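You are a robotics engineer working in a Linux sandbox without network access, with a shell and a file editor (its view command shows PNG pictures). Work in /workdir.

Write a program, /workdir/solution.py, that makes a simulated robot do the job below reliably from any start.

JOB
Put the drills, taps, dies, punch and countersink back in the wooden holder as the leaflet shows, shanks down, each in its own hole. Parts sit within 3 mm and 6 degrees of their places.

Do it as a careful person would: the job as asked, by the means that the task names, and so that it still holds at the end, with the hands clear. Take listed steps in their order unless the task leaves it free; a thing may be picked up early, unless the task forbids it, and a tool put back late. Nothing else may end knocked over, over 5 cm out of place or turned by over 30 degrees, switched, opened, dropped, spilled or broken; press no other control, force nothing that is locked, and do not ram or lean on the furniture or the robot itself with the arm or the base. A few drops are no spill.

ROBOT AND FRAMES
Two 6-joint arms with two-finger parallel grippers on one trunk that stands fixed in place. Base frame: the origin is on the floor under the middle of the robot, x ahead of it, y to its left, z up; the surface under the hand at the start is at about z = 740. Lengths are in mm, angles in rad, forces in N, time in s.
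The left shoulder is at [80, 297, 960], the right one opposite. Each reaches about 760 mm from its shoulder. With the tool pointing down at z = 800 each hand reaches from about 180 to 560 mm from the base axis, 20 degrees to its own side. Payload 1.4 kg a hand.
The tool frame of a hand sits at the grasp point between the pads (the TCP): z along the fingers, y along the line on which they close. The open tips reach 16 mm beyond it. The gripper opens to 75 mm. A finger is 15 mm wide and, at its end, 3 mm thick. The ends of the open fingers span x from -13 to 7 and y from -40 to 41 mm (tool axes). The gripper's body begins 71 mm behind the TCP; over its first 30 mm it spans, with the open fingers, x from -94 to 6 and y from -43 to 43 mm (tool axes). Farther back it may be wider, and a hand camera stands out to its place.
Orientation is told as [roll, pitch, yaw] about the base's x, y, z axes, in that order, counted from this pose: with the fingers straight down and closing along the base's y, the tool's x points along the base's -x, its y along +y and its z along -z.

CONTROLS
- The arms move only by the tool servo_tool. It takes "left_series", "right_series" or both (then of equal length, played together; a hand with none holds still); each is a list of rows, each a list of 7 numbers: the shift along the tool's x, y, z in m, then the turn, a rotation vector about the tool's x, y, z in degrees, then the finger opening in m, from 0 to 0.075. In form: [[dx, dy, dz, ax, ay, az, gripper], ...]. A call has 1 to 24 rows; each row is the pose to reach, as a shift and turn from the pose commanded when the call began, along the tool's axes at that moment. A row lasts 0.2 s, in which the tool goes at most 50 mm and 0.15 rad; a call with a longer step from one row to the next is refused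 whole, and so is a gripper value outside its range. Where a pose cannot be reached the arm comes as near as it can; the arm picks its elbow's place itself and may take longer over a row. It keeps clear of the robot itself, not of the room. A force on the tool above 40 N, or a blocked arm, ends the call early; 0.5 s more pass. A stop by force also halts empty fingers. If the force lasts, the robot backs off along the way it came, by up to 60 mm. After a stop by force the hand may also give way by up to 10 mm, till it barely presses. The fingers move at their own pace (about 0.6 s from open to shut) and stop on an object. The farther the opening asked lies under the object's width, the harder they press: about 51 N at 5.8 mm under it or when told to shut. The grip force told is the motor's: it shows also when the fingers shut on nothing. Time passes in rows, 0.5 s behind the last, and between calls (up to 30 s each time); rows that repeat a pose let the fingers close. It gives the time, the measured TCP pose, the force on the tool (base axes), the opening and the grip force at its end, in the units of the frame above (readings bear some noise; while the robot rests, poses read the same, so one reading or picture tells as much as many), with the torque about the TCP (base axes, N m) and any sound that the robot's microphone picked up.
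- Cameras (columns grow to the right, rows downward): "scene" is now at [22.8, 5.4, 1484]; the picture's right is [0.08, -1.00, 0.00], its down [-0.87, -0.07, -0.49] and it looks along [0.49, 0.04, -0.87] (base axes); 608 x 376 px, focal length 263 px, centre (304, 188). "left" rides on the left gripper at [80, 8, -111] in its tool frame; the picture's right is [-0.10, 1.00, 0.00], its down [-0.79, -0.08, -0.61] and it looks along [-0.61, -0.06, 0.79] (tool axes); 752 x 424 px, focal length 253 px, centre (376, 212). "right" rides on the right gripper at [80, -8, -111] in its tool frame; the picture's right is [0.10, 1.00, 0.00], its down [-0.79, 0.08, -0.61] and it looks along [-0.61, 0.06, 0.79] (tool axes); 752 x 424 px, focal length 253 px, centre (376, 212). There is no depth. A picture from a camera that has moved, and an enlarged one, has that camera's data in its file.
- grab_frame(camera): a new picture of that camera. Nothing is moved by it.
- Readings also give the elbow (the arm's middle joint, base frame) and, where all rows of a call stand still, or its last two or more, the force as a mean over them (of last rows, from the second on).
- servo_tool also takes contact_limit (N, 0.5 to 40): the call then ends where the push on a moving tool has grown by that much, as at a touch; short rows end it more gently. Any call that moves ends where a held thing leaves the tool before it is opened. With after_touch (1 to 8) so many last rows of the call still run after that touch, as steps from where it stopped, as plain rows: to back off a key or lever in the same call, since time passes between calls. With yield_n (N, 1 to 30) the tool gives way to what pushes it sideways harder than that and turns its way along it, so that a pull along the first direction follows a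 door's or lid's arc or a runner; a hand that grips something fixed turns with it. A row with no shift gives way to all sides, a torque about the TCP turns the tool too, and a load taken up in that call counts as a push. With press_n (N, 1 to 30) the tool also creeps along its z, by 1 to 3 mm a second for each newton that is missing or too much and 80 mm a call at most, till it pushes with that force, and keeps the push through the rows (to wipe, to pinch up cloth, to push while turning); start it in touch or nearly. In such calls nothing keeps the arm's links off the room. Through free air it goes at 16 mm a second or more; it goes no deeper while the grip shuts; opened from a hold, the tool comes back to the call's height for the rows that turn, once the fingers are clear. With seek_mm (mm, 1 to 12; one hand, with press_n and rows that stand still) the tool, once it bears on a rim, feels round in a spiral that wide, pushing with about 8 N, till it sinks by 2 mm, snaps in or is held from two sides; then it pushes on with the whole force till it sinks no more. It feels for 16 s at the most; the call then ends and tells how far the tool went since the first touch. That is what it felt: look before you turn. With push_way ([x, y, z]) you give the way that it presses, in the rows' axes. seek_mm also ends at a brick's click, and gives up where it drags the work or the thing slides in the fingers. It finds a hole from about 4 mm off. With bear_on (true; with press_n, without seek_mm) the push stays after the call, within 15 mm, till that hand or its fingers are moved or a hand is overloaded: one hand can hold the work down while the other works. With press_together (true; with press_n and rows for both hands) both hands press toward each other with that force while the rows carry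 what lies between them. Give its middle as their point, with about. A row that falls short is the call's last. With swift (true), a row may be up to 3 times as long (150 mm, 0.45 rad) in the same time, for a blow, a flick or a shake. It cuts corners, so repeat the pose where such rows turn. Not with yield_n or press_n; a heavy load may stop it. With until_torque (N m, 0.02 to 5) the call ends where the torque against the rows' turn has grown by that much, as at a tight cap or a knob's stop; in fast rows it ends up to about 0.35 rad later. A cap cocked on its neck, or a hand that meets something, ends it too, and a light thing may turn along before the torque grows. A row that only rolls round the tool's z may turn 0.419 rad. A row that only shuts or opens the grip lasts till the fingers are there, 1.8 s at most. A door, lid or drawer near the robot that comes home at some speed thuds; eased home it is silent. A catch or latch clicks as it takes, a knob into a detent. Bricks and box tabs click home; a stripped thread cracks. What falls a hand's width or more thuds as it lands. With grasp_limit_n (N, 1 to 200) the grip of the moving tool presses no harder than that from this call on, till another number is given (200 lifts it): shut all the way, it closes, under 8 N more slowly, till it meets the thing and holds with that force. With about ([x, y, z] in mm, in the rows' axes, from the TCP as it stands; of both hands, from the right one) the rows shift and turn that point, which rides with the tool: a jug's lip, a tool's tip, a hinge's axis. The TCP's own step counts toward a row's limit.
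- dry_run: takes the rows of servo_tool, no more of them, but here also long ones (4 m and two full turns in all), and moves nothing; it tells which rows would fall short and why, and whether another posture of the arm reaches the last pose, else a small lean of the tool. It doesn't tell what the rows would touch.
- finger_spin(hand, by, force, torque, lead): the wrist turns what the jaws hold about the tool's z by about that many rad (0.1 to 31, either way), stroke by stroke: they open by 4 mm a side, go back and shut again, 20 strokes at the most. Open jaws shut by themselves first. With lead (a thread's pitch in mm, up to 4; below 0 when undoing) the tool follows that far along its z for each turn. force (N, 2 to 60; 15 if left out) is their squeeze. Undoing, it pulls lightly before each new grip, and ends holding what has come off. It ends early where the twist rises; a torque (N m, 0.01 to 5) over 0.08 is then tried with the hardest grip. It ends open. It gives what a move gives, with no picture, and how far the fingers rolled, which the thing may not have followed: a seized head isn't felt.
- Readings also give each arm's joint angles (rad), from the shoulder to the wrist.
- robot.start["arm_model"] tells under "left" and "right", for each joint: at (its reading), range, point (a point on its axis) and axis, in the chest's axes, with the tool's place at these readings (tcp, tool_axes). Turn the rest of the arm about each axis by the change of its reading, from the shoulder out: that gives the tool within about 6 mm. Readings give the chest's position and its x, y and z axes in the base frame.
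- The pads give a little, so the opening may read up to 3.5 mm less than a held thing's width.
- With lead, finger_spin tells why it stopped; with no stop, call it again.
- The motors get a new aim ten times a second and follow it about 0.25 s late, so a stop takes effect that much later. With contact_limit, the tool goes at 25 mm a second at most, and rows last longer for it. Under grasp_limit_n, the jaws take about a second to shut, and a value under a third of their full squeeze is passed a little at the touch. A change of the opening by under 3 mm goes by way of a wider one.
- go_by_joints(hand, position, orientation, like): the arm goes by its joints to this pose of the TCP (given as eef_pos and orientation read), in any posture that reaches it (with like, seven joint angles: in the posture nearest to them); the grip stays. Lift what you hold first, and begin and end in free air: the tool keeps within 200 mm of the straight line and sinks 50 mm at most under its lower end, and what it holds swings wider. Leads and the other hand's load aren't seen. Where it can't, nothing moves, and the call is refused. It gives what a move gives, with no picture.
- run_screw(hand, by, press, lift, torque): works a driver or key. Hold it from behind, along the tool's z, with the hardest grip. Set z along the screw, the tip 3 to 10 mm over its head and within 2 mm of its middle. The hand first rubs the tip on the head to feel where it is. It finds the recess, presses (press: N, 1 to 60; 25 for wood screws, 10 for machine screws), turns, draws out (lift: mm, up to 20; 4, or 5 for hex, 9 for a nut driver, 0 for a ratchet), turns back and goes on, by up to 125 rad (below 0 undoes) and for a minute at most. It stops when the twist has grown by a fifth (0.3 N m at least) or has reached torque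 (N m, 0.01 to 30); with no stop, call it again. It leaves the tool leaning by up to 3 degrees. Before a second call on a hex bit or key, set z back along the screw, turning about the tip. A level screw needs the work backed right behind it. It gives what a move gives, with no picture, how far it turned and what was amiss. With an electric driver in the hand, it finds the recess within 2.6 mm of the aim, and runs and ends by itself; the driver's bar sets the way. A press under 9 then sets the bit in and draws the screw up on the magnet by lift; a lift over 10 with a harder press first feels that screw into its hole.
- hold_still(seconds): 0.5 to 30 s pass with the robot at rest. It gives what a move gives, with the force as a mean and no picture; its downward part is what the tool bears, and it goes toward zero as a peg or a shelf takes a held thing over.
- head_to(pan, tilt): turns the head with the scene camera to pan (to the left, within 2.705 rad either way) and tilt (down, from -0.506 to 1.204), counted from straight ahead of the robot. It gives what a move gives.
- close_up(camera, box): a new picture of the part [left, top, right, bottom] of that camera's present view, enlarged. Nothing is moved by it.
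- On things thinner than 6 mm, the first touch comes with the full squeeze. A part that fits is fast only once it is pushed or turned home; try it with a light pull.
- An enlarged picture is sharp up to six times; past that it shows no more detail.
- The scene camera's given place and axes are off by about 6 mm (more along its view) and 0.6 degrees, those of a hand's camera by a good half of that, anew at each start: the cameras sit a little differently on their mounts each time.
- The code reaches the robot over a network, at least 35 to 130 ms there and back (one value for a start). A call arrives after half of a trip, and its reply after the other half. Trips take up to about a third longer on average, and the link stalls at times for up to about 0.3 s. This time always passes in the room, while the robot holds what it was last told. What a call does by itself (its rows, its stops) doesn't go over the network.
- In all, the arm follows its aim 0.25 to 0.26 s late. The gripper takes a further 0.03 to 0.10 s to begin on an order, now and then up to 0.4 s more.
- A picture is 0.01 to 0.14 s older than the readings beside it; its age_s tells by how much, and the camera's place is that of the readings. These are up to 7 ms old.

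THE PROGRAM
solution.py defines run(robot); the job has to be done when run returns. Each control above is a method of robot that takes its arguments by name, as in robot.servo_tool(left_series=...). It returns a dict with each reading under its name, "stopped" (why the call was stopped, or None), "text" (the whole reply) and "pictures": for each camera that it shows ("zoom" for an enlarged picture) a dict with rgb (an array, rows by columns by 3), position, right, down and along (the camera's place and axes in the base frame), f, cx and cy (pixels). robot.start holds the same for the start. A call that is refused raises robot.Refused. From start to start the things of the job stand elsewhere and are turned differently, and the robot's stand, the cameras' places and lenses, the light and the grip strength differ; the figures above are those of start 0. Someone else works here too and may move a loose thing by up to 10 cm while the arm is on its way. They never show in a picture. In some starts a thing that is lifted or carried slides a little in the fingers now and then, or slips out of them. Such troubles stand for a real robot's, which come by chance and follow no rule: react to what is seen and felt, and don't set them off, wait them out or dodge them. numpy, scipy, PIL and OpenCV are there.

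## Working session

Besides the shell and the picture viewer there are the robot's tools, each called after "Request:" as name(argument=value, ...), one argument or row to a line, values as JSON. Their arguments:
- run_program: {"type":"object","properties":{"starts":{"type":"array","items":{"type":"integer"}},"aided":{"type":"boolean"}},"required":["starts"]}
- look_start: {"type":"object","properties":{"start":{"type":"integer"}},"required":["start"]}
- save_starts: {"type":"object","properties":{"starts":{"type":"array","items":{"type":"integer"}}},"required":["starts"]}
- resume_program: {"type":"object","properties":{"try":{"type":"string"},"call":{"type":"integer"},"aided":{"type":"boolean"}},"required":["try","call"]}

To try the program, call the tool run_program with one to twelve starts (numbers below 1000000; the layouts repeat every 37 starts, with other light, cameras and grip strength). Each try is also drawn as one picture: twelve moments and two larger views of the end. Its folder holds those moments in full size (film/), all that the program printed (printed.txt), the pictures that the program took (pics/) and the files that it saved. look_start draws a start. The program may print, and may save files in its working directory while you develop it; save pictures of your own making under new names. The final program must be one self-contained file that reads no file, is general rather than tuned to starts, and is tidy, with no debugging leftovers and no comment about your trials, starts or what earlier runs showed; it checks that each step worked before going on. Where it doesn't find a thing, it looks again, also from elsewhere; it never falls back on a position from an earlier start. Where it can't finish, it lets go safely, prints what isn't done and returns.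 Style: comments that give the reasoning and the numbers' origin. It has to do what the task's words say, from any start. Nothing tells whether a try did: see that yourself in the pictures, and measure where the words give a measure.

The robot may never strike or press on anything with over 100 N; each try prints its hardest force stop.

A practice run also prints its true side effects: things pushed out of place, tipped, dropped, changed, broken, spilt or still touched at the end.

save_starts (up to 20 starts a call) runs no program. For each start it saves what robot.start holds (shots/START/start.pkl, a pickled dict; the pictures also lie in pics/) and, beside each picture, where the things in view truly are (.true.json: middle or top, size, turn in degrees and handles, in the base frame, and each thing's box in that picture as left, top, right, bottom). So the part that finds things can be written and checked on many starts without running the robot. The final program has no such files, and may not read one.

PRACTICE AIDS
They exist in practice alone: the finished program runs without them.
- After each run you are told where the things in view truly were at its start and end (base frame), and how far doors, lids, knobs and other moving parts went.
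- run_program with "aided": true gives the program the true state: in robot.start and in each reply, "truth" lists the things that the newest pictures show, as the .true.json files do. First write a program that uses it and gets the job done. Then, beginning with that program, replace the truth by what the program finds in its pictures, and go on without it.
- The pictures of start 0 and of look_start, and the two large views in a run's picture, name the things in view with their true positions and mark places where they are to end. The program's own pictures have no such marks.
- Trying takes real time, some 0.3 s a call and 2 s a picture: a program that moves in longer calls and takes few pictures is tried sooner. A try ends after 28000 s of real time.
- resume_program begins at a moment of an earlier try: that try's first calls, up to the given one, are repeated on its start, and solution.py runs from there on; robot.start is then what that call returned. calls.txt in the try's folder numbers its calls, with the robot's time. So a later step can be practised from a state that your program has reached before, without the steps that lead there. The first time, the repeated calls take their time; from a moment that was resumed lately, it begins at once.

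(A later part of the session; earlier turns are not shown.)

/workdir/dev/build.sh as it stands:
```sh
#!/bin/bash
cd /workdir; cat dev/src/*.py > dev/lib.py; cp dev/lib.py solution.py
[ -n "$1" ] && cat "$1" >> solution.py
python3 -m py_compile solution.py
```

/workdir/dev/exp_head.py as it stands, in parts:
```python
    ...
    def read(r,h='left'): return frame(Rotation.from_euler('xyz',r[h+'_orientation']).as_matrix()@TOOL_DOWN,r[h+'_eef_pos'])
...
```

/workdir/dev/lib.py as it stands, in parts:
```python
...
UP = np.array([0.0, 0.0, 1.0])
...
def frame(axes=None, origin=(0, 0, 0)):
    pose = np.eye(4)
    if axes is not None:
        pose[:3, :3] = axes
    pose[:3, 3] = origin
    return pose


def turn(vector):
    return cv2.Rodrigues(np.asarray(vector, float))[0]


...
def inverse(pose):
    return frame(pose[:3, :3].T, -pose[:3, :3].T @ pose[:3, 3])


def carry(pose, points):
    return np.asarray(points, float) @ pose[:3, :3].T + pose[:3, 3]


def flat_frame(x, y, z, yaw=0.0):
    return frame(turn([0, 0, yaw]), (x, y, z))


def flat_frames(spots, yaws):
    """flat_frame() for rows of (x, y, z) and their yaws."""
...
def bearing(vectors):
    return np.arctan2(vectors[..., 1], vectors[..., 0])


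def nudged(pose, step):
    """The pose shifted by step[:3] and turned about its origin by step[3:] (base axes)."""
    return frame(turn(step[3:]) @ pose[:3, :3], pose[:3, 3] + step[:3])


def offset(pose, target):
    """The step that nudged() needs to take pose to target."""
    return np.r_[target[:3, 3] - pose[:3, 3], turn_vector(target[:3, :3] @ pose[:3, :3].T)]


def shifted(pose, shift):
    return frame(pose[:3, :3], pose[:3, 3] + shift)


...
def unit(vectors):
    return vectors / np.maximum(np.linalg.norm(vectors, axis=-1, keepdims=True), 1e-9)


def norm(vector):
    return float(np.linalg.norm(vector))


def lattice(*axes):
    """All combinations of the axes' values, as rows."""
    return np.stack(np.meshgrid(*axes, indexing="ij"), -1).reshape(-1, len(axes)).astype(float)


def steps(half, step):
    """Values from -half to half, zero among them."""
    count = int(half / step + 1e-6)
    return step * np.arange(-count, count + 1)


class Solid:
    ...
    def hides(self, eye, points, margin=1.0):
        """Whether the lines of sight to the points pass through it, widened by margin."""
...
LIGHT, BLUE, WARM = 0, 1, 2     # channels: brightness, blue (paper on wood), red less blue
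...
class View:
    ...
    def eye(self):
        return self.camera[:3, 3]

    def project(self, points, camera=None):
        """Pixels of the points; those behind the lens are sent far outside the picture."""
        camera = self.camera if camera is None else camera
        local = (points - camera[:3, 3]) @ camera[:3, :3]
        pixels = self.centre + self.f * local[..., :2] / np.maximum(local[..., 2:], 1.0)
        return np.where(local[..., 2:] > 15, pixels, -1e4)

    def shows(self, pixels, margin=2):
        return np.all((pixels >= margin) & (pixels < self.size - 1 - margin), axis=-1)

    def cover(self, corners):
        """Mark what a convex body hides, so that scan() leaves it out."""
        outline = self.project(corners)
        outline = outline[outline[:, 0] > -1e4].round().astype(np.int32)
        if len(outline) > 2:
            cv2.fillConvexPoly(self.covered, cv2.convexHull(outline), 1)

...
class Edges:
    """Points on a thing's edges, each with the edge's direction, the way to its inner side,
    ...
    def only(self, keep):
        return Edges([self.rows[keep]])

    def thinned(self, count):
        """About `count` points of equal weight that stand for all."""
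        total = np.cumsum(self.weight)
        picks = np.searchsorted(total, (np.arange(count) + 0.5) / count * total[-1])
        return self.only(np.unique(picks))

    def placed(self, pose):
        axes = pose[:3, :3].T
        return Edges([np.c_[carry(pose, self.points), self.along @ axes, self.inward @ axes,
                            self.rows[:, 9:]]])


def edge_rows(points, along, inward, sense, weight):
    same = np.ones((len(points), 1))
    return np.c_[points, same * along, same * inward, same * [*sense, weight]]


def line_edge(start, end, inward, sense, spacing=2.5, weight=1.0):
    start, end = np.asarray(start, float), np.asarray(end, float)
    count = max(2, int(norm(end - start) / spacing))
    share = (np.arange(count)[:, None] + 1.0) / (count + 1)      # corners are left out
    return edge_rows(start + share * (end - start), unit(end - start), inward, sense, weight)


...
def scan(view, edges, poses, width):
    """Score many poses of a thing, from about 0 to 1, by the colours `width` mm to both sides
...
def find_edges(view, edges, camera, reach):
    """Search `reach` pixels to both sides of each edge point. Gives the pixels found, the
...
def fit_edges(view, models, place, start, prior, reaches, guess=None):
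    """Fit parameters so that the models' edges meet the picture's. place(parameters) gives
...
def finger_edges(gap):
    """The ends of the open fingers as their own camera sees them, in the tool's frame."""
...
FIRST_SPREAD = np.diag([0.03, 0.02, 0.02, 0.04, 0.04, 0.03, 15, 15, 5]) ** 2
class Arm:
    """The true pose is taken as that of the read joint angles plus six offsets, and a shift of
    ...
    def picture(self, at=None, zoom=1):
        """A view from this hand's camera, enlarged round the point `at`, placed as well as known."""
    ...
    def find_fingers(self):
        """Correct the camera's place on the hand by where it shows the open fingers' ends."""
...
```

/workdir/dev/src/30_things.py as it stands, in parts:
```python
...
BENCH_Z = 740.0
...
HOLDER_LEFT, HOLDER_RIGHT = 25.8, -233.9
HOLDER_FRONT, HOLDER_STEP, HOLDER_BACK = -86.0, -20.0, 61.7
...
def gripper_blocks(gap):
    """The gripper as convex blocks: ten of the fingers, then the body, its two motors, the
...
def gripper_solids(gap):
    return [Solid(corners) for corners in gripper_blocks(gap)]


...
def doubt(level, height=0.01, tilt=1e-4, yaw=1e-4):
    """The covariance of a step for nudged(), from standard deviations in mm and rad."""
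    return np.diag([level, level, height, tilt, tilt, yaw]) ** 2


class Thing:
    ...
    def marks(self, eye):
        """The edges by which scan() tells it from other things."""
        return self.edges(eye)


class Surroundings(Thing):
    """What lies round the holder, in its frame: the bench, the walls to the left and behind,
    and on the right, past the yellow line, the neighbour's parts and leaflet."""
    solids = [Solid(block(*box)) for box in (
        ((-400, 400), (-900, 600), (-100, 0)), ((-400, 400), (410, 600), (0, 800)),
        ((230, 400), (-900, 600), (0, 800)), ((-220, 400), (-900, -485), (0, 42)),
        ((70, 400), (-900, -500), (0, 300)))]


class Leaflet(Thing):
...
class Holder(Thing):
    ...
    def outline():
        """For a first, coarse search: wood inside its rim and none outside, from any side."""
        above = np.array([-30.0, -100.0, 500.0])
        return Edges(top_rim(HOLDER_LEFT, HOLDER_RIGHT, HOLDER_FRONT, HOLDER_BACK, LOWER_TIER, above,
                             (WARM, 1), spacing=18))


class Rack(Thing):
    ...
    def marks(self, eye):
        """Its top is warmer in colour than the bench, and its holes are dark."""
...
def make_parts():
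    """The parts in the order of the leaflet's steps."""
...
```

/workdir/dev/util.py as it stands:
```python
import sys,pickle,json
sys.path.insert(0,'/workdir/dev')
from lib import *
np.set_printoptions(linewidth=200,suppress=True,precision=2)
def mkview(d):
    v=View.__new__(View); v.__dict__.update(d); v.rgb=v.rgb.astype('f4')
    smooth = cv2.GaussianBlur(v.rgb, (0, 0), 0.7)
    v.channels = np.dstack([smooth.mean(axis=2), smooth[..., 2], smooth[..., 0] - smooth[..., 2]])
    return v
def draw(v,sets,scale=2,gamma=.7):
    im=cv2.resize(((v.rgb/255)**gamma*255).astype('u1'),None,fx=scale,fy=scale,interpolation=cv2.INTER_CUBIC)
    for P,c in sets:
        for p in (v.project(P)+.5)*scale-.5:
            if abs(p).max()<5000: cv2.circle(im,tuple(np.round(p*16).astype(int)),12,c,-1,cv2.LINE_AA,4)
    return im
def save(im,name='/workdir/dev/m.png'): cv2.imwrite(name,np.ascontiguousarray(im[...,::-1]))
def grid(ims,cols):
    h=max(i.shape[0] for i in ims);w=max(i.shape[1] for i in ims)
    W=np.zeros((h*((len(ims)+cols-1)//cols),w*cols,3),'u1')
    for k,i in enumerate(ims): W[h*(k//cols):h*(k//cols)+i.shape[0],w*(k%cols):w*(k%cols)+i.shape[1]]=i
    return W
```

```bash
cd /workdir
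python3 - <<'EOF'
s=open('/workdir/dev/src/30_things.py').read()
s=s.replace('''the bench, the walls to the left and behind,
    and on the right, past the yellow line, the neighbour's parts and leaflet."""''','''the bench, the walls to the left and behind, the
    door's lever, and on the right, past the yellow line, the neighbour's parts and leaflet."""''')
s=s.replace('''((-400, 400), (-900, 600), (-100, 0)), ((-400, 400), (410, 600), (0, 800)),
        ((230, 400), (-900, 600), (0, 800)), ((-220, 400), (-900, -485), (0, 42)),
        ((70, 400), (-900, -500), (0, 300)))]''','''((-400, 400), (-900, 600), (-100, 0)), ((-700, 400), (410, 600), (0, 800)),
        ((230, 400), (-900, 600), (0, 800)), ((-450, -270), (360, 600), (240, 320)),
        ((-220, 400), (-900, -485), (0, 42)), ((70, 400), (-900, -500), (0, 300)))]''')
open('/workdir/dev/src/30_things.py','w').write(s)
EOF
cat > dev/src/50_bench.py <<'EOF'
# ---------------------------------------------------------------------------------------
# The bench: where everything is, kept up to date from pictures
# ---------------------------------------------------------------------------------------

def peaks(poses, scores, count, apart):
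    """The best poses, at least `apart` mm from each other, with their scores."""
    scores, found = scores.copy(), []
    for _ in range(count):
        best = np.argmax(scores)
        found.append((scores[best], poses[best]))
        scores[np.linalg.norm(poses[:, :2, 3] - poses[best, :2, 3], axis=1) < apart] = -np.inf
    return found


def poses_round(pose, half, step, yaws=(0.0,), pivot=(0, 0, 0)):
    """Poses shifted on the level by up to `half` and turned by `yaws` (degrees) about pivot."""
    grid = lattice(steps(half, step), steps(half, step), [0], np.radians(yaws))
    return pose @ flat_frames(grid[:, :3] + pivot, grid[:, 3]) @ frame(None, -np.asarray(pivot))


def aim_camera(view, edges, width, turns, rolls=(0.0,), advances=(0.0,)):
    """Turn the view's camera, and shift it toward the edges (base frame), to where they suit."""
    toward = unit(edges.points.mean(axis=0) - view.eye)
    side = unit(np.cross(toward, view.camera[:3, 1]))
    grid = lattice(turns, turns, rolls, advances)
    moves = np.tile(np.eye(4), (len(grid), 1, 1))
    moves[:, :3, :3] = Rotation.from_rotvec(grid[:, :3] @ [side, np.cross(toward, side), toward]).as_matrix()
    moves[:, :3, 3] = view.eye - moves[:, :3, :3] @ view.eye + grid[:, 3:] * toward
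    view.camera = inverse(moves[np.argmax(scan(view, edges, moves, width))]) @ view.camera


def reaches(view, first):
    """Search widths for fit_edges(), from `first` pixels of a plain picture down."""
    return np.geomspace(first * view.f / 253, 1.5 + view.f / 1000, 4)


class Bench:
    """The base frame is pinned to the holder, which is screwed down: once it is found, each
    picture of it corrects an arm, and the other things are placed from there."""

    def __init__(self, robot):
        self.robot = robot
        self.arms = [Arm(robot, "left"), Arm(robot, "right")]
        self.parts = make_parts()
        self.holder, self.rack = Holder(self.parts), Rack(self.parts)
        self.leaflet, self.surroundings = Leaflet(), Surroundings()

    def things(self):
        """All whose pose is known."""
        self.surroundings.pose = self.holder.pose
        for part in self.parts:
            if part.place == "rack":
                part.pose = self.rack.pose @ frame(None, part.slot)
        for arm in self.arms:
            if arm.load:
                arm.load.pose = arm.pose() @ arm.hold
        everything = (self.surroundings, self.leaflet, self.holder, self.rack, *self.parts)
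        return [thing for thing in everything if thing.pose is not None]

    def seat_of(self, part):
        """The mouth of the part's hole."""
        return carry(self.holder.pose, part.seat)

    # --- what stands in the way ---

    def in_sight(self, eye, points, but=None):
        """Which points no gripper hides from the eye, nor any thing but the one named."""
        bodies = [(thing.pose, thing.solids, 0.5) for thing in self.things()[1:] if thing is not but]
        for arm in self.arms:
            own = norm(arm.camera()[:3, 3] - eye) < 30      # a camera's housing is behind it
            bodies.append((arm.pose(), gripper_solids(round(arm.gap))[:11 if own else None], 1.5))
        free = np.ones(len(points), bool)
        for pose, solids, margin in bodies:
            back = inverse(pose)
            for solid in solids:
                free &= ~solid.hides(carry(back, eye), carry(back, points), margin)
        return free

    def visible(self, view, thing, pose=None):
        """The thing's edges that the view should show, in the thing's frame."""
        pose = thing.pose if pose is None else pose
        edges = thing.edges(carry(inverse(pose), view.eye))
        edges = edges.only(view.shows(view.project(carry(pose, edges.points))))
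        return edges.only(self.in_sight(view.eye, carry(pose, edges.points), thing))

    def clearance(self, points, enough, but=()):
        """The least distance of the points from all things but those named, up to `enough`."""
        for thing in self.things():
            if thing not in but:
                local = carry(inverse(thing.pose), points)
                enough = min(solid.clearance(local, max(enough, 0)) for solid in thing.solids) \
                    if enough >= 0 else enough
        return enough

    # --- looking ---

    def look(self, arm, at=None, zoom=1):
        """Take a picture with the arm's camera and correct the arm by what it shows."""
        view = arm.picture(at, zoom)
        view.anchors = self.orient(arm, view) or self.orient(arm, view, lost=True)
        return view

    def orient(self, arm, view, lost=False):
        """Fit the arm's error to the holder and the rack; gives those that were recognised.
        If the arm is lost, the search is wide and goes by the holder alone."""
        view.camera, spread = arm.camera(), arm.spread
        if lost:
            self.cover_grippers(view)
            rim = self.holder.outline().placed(self.holder.pose)
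            if view.shows(view.project(rim.points)).mean() < 0.4:
                return []
            aim_camera(view, rim, 9, steps(0.16, 0.02), steps(0.09, 0.03))
            spread = spread + FIRST_SPREAD
        known = [self.holder] + [self.rack] * (self.rack.pose is not None and not lost)
        seen = [(thing, self.visible(view, thing)) for thing in known]
        seen = [(thing, edges) for thing, edges in seen if len(edges) >= 30]
        if not seen:
            view.camera = arm.camera()
            return []
        anchors, models = zip(*seen)
        both = Edges([edges.placed(thing.pose).rows for thing, edges in seen]).thinned(160)
        if lost:
            aim_camera(view, both, 3.5, steps(0.03, 0.01), steps(0.03, 0.015), steps(30, 10))
        else:
            aim_camera(view, both, 2.5, steps(0.036, 0.006))

        def place(values):
            camera = arm.camera(values[:9])
            return [inverse(nudged(thing.pose, values[9:]) if thing is self.rack else thing.pose) @ camera
                    for thing in anchors]

        rack_spread = self.rack.spread if self.rack in anchors else doubt(0.01)
        values, spread, shares = fit_edges(
            view, models, place, np.r_[arm.error, np.zeros(6)], np.linalg.inv(block_diag(spread, rack_spread)),
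            reaches(view, 6 if lost else 4), [inverse(thing.pose) @ view.camera for thing in anchors])
        trace("orient", arm.side, lost, [len(m) for m in models], shares, offset(arm.pose(), arm.pose(values[:9])), values[9:11])
        anchors = [thing for thing, share in zip(anchors, shares) if share > 0.45]
        if anchors:
            arm.error, arm.spread = values[:9], spread[:9, :9]
        if self.rack in anchors:
            self.rack.pose = nudged(self.rack.pose, values[9:])
            self.rack.spread = spread[9:, 9:] + doubt(0.3, yaw=0.002)
        view.camera = arm.camera()
        return anchors

    def cover_grippers(self, view):
        for arm in self.arms:
            own = norm(arm.camera()[:3, 3] - view.eye) < 30
            for corners in gripper_blocks(arm.gap)[:11 if own else None]:
                view.cover(carry(arm.pose(), corners.reshape(-1, 3)))

    def measure(self, view, thing, pose, spread, guess=None, first=4):
        """Fit a thing, thought to be at pose, to a view whose camera is known. Gives its new
        pose and covariance, the share of its visible edges that were met, and the share of
        its edges that are visible."""
        guess = pose if guess is None else guess
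        edges = self.visible(view, thing, guess)
        if len(edges) < 8:
            return pose, spread, 0.0, 0.0
        step, spread, shares = fit_edges(
            view, [edges], lambda step: [inverse(nudged(pose, step)) @ view.camera], np.zeros(6),
            np.linalg.inv(spread), reaches(view, first), [inverse(guess) @ view.camera])
        whole = thing.edges(carry(inverse(guess), view.eye)).weight.sum()
        return nudged(pose, step), spread, shares[0], edges.weight.sum() / whole

    # --- finding ---

    def holder_candidates(self, view):
        """Likely poses of the holder with their scores: within the arms' reach, its front
        toward the robot."""
        grid = lattice(np.arange(250, 751, 8), np.arange(-150, 501, 8), [BENCH_Z], np.radians(steps(72, 4)))
        poses = flat_frames(grid[:, :3], grid[:, 3])
        middle = ((HOLDER_FRONT + HOLDER_BACK) / 2, (HOLDER_LEFT + HOLDER_RIGHT) / 2, 0)
        found = []
        for _, pose in peaks(poses, scan(view, self.holder.outline(), poses, 9), 5, 25):
            near = poses_round(pose, 24, 3, steps(8, 1), middle)
            edges = self.holder.edges(carry(inverse(pose), view.eye)).thinned(200)
            found += peaks(near, scan(view, edges, near, 3.5), 1, 0)
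        return found

    def find_leaflet(self, views):
        """It stands behind the holder, about square to it."""
        grid = lattice(np.arange(55, 160, 4), np.arange(-220, 20, 4), [0], np.radians(steps(10, 1)))
        poses = self.holder.pose @ flat_frames(grid[:, :3], grid[:, 3])
        scores = sum(scan(view, self.leaflet.edges(None), poses, 5) for view in views)
        score, pose = peaks(poses, scores, 1, 0)[0]
        trace("leaflet", score)
        if score > 0.3:
            self.leaflet.pose = pose
        return score > 0.3

    def find_rack(self, view):
        """Search the bench to the left of the holder, or round the rack's last place."""
        rack, last = self.rack, self.rack.pose
        self.cover_grippers(view)
        if last is None:
            poses = poses_round(self.holder.pose @ frame(None, (-50, 190, 0)), 170, 5, steps(90, 3))
        else:
            poses = poses_round(last, 130, 5, steps(45, 3))
        found = []
        for _, rough in peaks(poses, scan(view, rack.marks(None), poses, 4), 4, 12):
            near = poses_round(rough, 6, 1.5, steps(3, 1))
            rough = near[np.argmax(scan(view, rack.marks(None), near, 2))]
            # Its outline looks alike from both ends; the parts in it tell them apart.
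            for flip in (0, np.pi)[:2 if last is None else 1]:
                rack.pose = rough @ flat_frame(0, 0, 0, flip)
                pose, spread, share, shown = self.measure(view, rack, rack.pose, doubt(4, yaw=0.03))
                rack.pose = pose
                standing = [self.measure(view, part, part.pose, doubt(0.7), first=2)[2:]
                            for part in self.things() if getattr(part, "place", None) == "rack"]
                found.append((share + sum(a * b for a, b in standing) / 9, share, shown, pose, spread))
        trace("rack", *[np.array(f[:3]) for f in found])
        _, share, shown, pose, spread = max(found, key=lambda entry: entry[0] * min(entry[2], 0.4))
        good = share > 0.55 and shown > 0.3
        rack.pose, rack.spread = (pose, spread + doubt(1, yaw=0.005)) if good else (last, rack.spread)
        return good

    def free_spots(self, step, margin, but=None):
        """A grid over our part of the bench, without what lies within `margin` of a thing."""
        spots = carry(self.holder.pose, lattice(np.arange(-290, 225, step), np.arange(-500, 400, step), [0]))
        for thing in self.things()[1:]:
            if thing is not but and getattr(thing, "place", "bench") == "bench":
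                local = carry(inverse(thing.pose), spots + 2 * UP)
                for solid in thing.solids:
                    local = local[keep := (local @ solid.normals.T + solid.levels).max(axis=1) > margin]
                    spots = spots[keep]
        return spots

    def find_standing(self, view, parts):
        """Look for dies or the countersink standing on the bench. Notes those that are found."""
        self.cover_grippers(view)
        spots = self.free_spots(3, 4)
        spots = spots[view.shows(view.project(spots)) & (np.linalg.norm(spots - view.eye, axis=1) < 700)]
        if not len(spots):
            return
        poses = flat_frames(spots, bearing(spots - view.eye))       # the eye lies toward their -x
        found = []
        for part in parts:
            scores = scan(view, part.marks(np.array([-1000.0, 0, 1000])), poses, 2.5)
            for score, rough in peaks(poses, scores, 6, 15):
                if score > 0.35:
                    pose, _, share, shown = self.measure(view, part, rough, doubt(3), first=3)
                    trace("standing", part.name, carry(inverse(self.holder.pose), pose[:3, 3]), np.array([score, share, shown]))
                    if share > 0.6 and shown > 0.55:
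                        found.append((score + share, part, pose))
        for _, part, pose in sorted(found, key=lambda entry: -entry[0]):
            taken = any(other.place == "bench" and norm(other.pose[:3, 3] - pose[:3, 3]) < 20
                        for other in self.parts)
            if part.place is None and not taken:
                part.place, part.pose = "bench", pose


EOF
cat > dev/src/05_trace.py <<'EOF'
TRACE = []


def trace(*items):
    import numpy
    with numpy.printoptions(precision=2, suppress=True, linewidth=250):
        TRACE.append(" ".join(str(numpy.array(i) if isinstance(i, (list, tuple, float)) else i) for i in items))


EOF
dev/build.sh
cat > dev/t7.py <<'EOF'
from util import *
import time,lib
NAMES=dict(zip(['M8 die','M10 die','M12 die','M16 die','countersink'],['smallest thread die','small thread die','large thread die','largest thread die','gold countersink']))
def truth(s):
    T={}
    for c in ('scene','left','right'):
        for t in json.load(open(f'/workdir/shots/{s%37}/pics/000_{c}.true.json'))['things']: T[t['name']]=t
    return T
def mk(d):
    v=mkview(d); v.covered=np.zeros(v.rgb.shape[:2],'u1'); return v
class Fake: pass
def load(s):
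    r=Fake(); r.start=pickle.load(open(f'/workdir/shots/{s}/start.pkl','rb')); log=pickle.load(open(f'/workdir/runs/014_start{s}/log.pkl','rb'))
    B=Bench(r); out={}
    for tag,v,a in log:
        if a:
            arm=B.arms[a['side']=='right']; arm.__dict__.update(a); out[tag,a['side']]=mk(v)
        else: out[tag]=mk(v)
    return B,out
if __name__=='__main__':
  for s in map(int,sys.argv[2:]) if len(sys.argv)>2 else (0,2,3,6,10,13,14,18,25,27,32,35):
    B,V=load(s); t=time.time(); T=truth(s); lib.TRACE.clear()
    c=B.holder_candidates(V['scene']); sc,B.holder.pose=max(c,key=lambda e:e[0]); o=f'{s} holder {sc:.2f}'
    views=[]
    for a in B.arms:
        a.picture=lambda *k,a=a:V['fingers',a.side]; m=a.mount; ok=a.find_fingers(); o+=f' fing {ok} {(a.mount-m)[:3,3].round(1)}'
        v=V['wide',a.side]; an=B.orient(a,v,True); views.append(v); o+=f' {len(an)}'
    B.find_leaflet(views)
    for p in B.parts[:9]: p.place='rack'
    ok=B.find_rack(views[0])
    if not ok:
        for p in B.parts[:9]: p.place=None;p.pose=None
    for v in views: B.find_standing(v,[p for p in B.parts[9:] if p.place is None])
    B.things()
    P=[(p.pose[:2,3],T[NAMES[p.name]]['centre'][:2]) for p in B.parts[9:] if p.place]+([(B.parts[0].pose[:2,3],T['largest twist drill']['centre'][:2]),(B.parts[1].pose[:2,3],T['large twist drill']['centre'][:2])] if ok else [])
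    A,C=np.array(P).transpose(1,0,2); a0,c0=A.mean(0),C.mean(0); th=np.arctan2(np.cross(A-a0,C-c0).sum(),((A-a0)*(C-c0)).sum()); R=turn([0,0,th])[:2,:2]; f=lambda p:(p-a0)@R.T+c0
    o+=f' rack {ok} missing {[p.name for p in B.parts[9:] if not p.place]} err {np.linalg.norm(f(A)-C,axis=1).round(1)}'
    if 'leaflet' in T and B.leaflet.pose is not None: o+=f" leaf {(f(carry(B.leaflet.pose,(60.5,0,0))[:2])-T['leaflet']['centre'][:2]).round()} {np.degrees(bearing(B.leaflet.pose[:3,0])+th)-90-T['leaflet']['yaw']:.0f}"
    print(o,round(time.time()-t))
    for l in lib.TRACE:
        if l.split()[0] in sys.argv[1].split(','): print('   ',l)
EOF
cd dev; python3 -W ignore t7.py leaflet
```

```text
0 holder 0.91 fing False [0. 0. 0.] 1 fing True [-1.3  1.6 -1.6] 1 rack True missing ['M10 die', 'M8 die'] err [2.3 2.1 1.6 2.7 2.5] leaf [26. 12.] 7 7
    leaflet 0.5111844104800712
2 holder 0.35 fing True [-2.4  1.6  3.4] 1 fing True [-1.8  0.9  1.9] 1 rack True missing ['countersink'] err [0.9 1.3 0.7 0.9 0.1 0.6] leaf [-3. -0.] -0 7
    leaflet 0.5801261772481181
3 holder 0.56 fing True [ 1.8 -4.4 -0.4] 1 fing True [2.9 1.5 0.8] 1 rack True missing [] err [1.4 1.3 2.2 0.3 3.2 0.7 1.8] 6
    leaflet 0.5298961067664102
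6 holder 0.90 fing True [-5.6  1.4  5.8] 1 fing True [ 9.6 -3.9 -7. ] 1 rack True missing [] err [0.5 1.2 0.5 1.4 1.5 0.8 0.9] leaf [ 2. -1.] -0 6
    leaflet 0.7015752337526074
10 holder 0.82 fing False [0. 0. 0.] 1 fing True [-1.1 -0.8 -0.3] 1 rack True missing ['countersink'] err [2.4 0.4 1.6 1.5 0.6 0.8] 7
    leaflet 0.44304633298786456
13 holder 0.90 fing False [0. 0. 0.] 1 fing True [-0.5  0.2 -4.7] 1 rack True missing ['M16 die', 'M12 die'] err [4.6 1.8 2.8 0.6 1.2] leaf [-1. -3.] 1 6
    leaflet 0.5617314223849802
14 holder 0.92 fing True [-3.5  0.5  2.9] 1 fing True [ 4.5 -4.4  0. ] 1 rack True missing [] err [1.9 1.2 2.  0.5 1.1 0.8 0.9] 6
    leaflet 0.30938408698589476
18 holder 0.89 fing True [ 3.4 -1.8 -1.4] 1 fing True [-1.7 -0.8  1.5] 1 rack True missing [] err [4.6 1.1 0.7 1.4 2.8 0.5 1.3] 6
    leaflet 0.4647823418978412
25 holder 0.77 fing True [1.  0.1 1.1] 1 fing True [-6.5 -3.7  3.8] 1 rack True missing ['M16 die'] err [155.1  39.6  21.5   7.8  85.   74.7] 5
    leaflet 0.3509464473765882
27 holder 0.89 fing True [-0.2 -3.1 -1.5] 1 fing True [ 1.4 -2.8  4.6] 1 rack True missing [] err [2.3 0.5 1.8 2.2 0.7 1.  1.2] 5
    leaflet 0.45625900157866256
32 holder 0.88 fing True [0.5 2.3 6.2] 1 fing True [-1.5 -1.2 -5.4] 1 rack True missing ['M12 die', 'M8 die'] err [2.  1.6 0.5 0.6 0.7] 6
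    leaflet 0.3459916562228316
35 holder 0.93 fing True [-8.1 -8.4 10.4] 1 fing True [-6.6 -0.2  2.4] 1 rack True missing [] err [3.7 1.3 0.9 1.2 0.7 1.1 0.5] leaf [4. 0.] -1 6
    leaflet 0.6827479624894854
```

```bash
cd /workdir/dev && cat > t8.py <<'EOF'
from t7 import *
ims=[]
for s,i in ((0,0),(10,0),(13,0),(35,0),(6,1),(25,1)):
    B,V=load(s); a=B.arms[i]; v=V['fingers',a.side]; a.picture=lambda *k:v; m=a.mount; ok=a.find_fingers(); v.camera=a.mount
    ims.append(draw(v,[(finger_edges(a.gap).points,(0,255,0) if ok else (255,0,0))],1,.6)[100:330])
for s in (0,25):
    B,V=load(s); c=B.holder_candidates(V['scene']); sc,B.holder.pose=max(c,key=lambda e:e[0]); views=[]
    for a in B.arms:
        a.picture=lambda *k,a=a:V['fingers',a.side]; a.find_fingers(); v=V['wide',a.side]; B.orient(a,v,True); views.append(v)
    B.find_leaflet(views)
    for v in views: B.find_standing(v,[p for p in B.parts[9:] if p.place is None])
    for v in views: ims.append(draw(v,[(carry(t.pose,t.edges(carry(inverse(t.pose),v.eye)).points),(0,255,0)) for t in [B.leaflet]+[p for p in B.parts if p.place]],1,.8))
save(np.vstack([grid(ims[:6],2),grid(ims[6:],2)]))
EOF
python3 -W ignore t8.py; python3 -W ignore t7.py standing 25 | cut -c1-200
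```

```text
25 holder 0.77 fing True [1.  0.1 1.1] 1 fing True [-6.5 -3.7  3.8] 1 rack True missing ['M16 die'] err [155.1  39.6  21.5   7.8  85.   74.7] 5
    standing countersink [-274.25  184.24    0.  ] [0.89 0.33 1.  ]
    standing countersink [-261.52  184.6    -0.  ] [0.76 0.71 1.  ]
    standing countersink [-291.62  180.71   -0.  ] [0.43 0.24 1.  ]
    standing countersink [-273.46  228.94   -0.  ] [0.41 0.38 1.  ]
    standing countersink [-242.38  390.5    -0.  ] [0.39 0.38 1.  ]
    standing countersink [-233.98  250.49    0.  ] [0.39 0.45 1.  ]
    standing M16 die [-191.81 -124.67    0.  ] [0.56 0.31 1.  ]
    standing M16 die [ -34.42 -326.64   -0.  ] [0.43 0.19 1.  ]
    standing M16 die [-59.13 163.    -0.  ] [0.42 0.   0.47]
    standing M16 die [ -94.99 -139.93   -0.  ] [0.41 0.02 0.58]
    standing M16 die [-250.34  200.9    -0.  ] [0.4  0.26 1.  ]
    standing M16 die [ -94.95 -154.36   -0.  ] [0.4  0.05 0.58]
    standing M12 die [-196.72 -123.64   -0.  ] [0.96 0.85 1.  ]
    standing M12 die [ -42.15 -338.33   -0.  ] [0.53 0.29 1.  ]
    standing M12 die [-95.03 171.98  -0.  ] [0.44 0.   0.44]
    standing M12 die [-247.96 -191.47    0.  ] [0.44 0.11 1.  ]
    standing M12 die [ -61.03 -265.64   -0.  ] [0.43 0.27 0.77]
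    standing M12 die [-251.47 -163.55   -0.  ] [0.43 0.14 1.  ]
    standing M10 die [ -32.2  -344.26   -0.  ] [0.91 0.95 1.  ]
    standing M10 die [-194.24 -121.07   -0.  ] [0.64 0.48 1.  ]
    standing M10 die [ -49.45 -263.05   -0.  ] [0.62 0.44 0.74]
    standing M10 die [ 31. 121.   0.] [0.57 0.   0.  ]
    standing M10 die [-85.99 168.92   0.  ] [0.53 0.   0.37]
    standing M10 die [-248.49 -175.38   -0.  ] [0.51 0.21 1.  ]
    standing M8 die [ -49.21 -268.1    -0.  ] [0.9  0.9  0.83]
    standing M8 die [ -31.61 -342.13   -0.  ] [0.82 0.73 1.  ]
    standing M8 die [-257.65  356.2     0.  ] [0.63 0.22 1.  ]
    standing M8 die [-86.   169.05   0.  ] [0.63 0.02 0.3 ]
    standing M8 die [-194.91 -139.25   -0.  ] [0.62 0.5  1.  ]
    standing M8 die [22. 79.  0.] [0.58 0.   0.  ]
    standing M16 die [-251.21   68.91   -0.  ] [0.73 0.36 1.  ]
    standing M16 die [-255.     54.33   -0.  ] [0.66 0.37 1.  ]
    standing M16 die [-264.37   39.76   -0.  ] [0.6  0.17 1.  ]
    standing M16 die [-265.49   25.24    0.  ] [0.58 0.18 1.  ]
    standing M16 die [-255.24   12.23   -0.  ] [0.53 0.35 1.  ]
    standing M16 die [-259.     -0.38    0.  ] [0.53 0.36 1.  ]
```

View /workdir/dev/m.png

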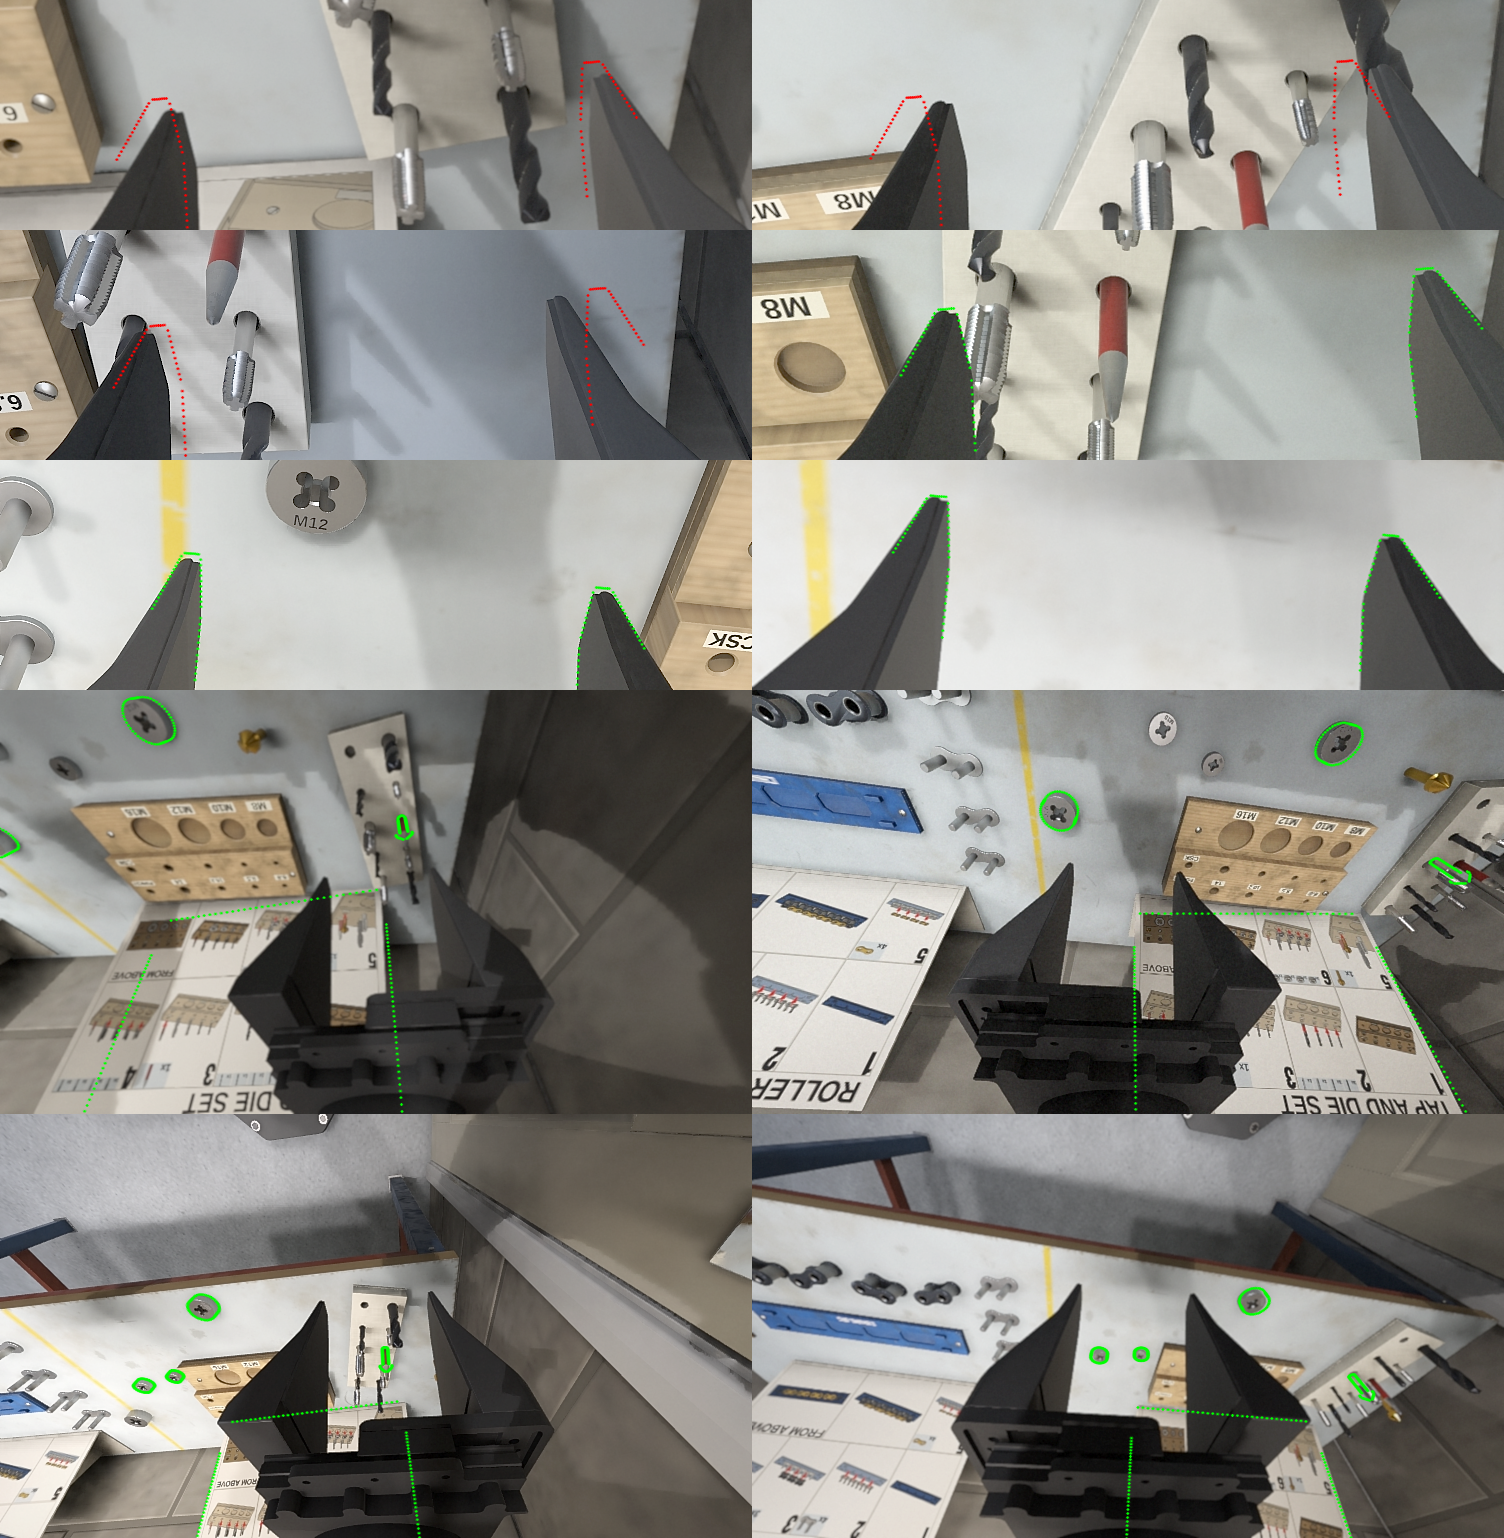

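```bash
cd /workdir/dev && cat > t9.py <<'EOF'
from t7 import *
from scipy.optimize import least_squares
def fe(gap,q):
    rows=[]
    for s in (-1,1):
        inner,out=s*(gap/2+q[4]),np.array([0,s,0])
        rows+=[line_edge((6,inner+.4*s,16),(6,inner+2.4*s,16),(0,0,-1),(LIGHT,-1),.3),
               line_edge((6,inner+q[0]*s,15),(6,inner+q[1]*s,0),-out,(LIGHT,-1),.99),
               line_edge((5,inner,15.5),(-3.5,inner,15.5),out,(LIGHT,-1),.99),
               line_edge((q[2],inner,14),(q[3],inner,6),out,(LIGHT,-1),20)[:1],]
        rows[-1]=edge_rows(np.linspace((q[2],inner,14),(q[3],inner,6),10),unit(np.array([-1,0,-1.])),out,(LIGHT,-1),1)
    return Edges(rows)
D=[]
for s in (0,2,3,6,10,13,14,18,25,27,32,35):
    B,V=load(s)
    for a in B.arms:
        v=V['fingers',a.side]; v.camera=a.mount; E=fe(a.gap,[2.7,4.7,-6.5,-15,0])
        sh=lattice(steps(10,1),steps(10,1),steps(16,2))@a.mount[:3,:3].T
        D.append([a,v,sh[np.argmax(scan(v,E,flat_frames(sh,0),1.))]])
q=np.array([2.7,4.7,-6.5,-15,0])
for reach in (10,6,4,3):
    hits=[find_edges(v,fe(a.gap,q),shifted(a.mount,-x),reach) for a,v,x in D]
    def res(p):
        r=[]
        for (a,v,_),h,x in zip(D,hits,p[5:].reshape(-1,3)):
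            r+=[np.sum((v.project(fe(a.gap,p[:5]).points,shifted(a.mount,-x))-h[0])*h[1],1)*np.sqrt(h[3]),x/4]
        return np.concatenate(r)
    p=least_squares(res,np.r_[q,np.ravel([d[2] for d in D])],loss='soft_l1',f_scale=.7).x; q=p[:5]
    for d,x in zip(D,p[5:].reshape(-1,3)): d[2]=x
    X=p[5:].reshape(-1,3); print(q,np.median(abs(res(p))),X.mean(0),X.std(0),(X@D[0][0].mount[:3,:3]).std(0))
print([round(h[3].mean(),2) for h in hits])
B,V=load(6); a=B.arms[1]; save(draw(V['fingers','right'],[],4,.8)[380:740,1000:1520])
EOF
python3 -W ignore t9.py
```

```text
Traceback (most recent call last):
  File "/workdir/dev/t9.py", line 28, in <module>
    p=least_squares(res,np.r_[q,np.ravel([d[2] for d in D])],loss='soft_l1',f_scale=.7).x; q=p[:5]
      ~~~~~~~~~~~~~^^^^^^^^^^^^^^^^^^^^^^^^^^^^^^^^^^^^^^^^^^^^^^^^^^^^^^^^^^^^^^^^^^^^
  File "/workdir/dev/t9.py", line 26, in res
    r+=[np.sum((v.project(fe(a.gap,p[:5]).points,shifted(a.mount,-x))-h[0])*h[1],1)*np.sqrt(h[3]),x/4]
                ~~~~~~~~~~~~~~~~~~~~~~~~~~~~~~~~~~~~~~~~~~~~~~~~~~~~~^~~~~
ValueError: operands could not be broadcast together with shapes (82,2) (78,2) 
```

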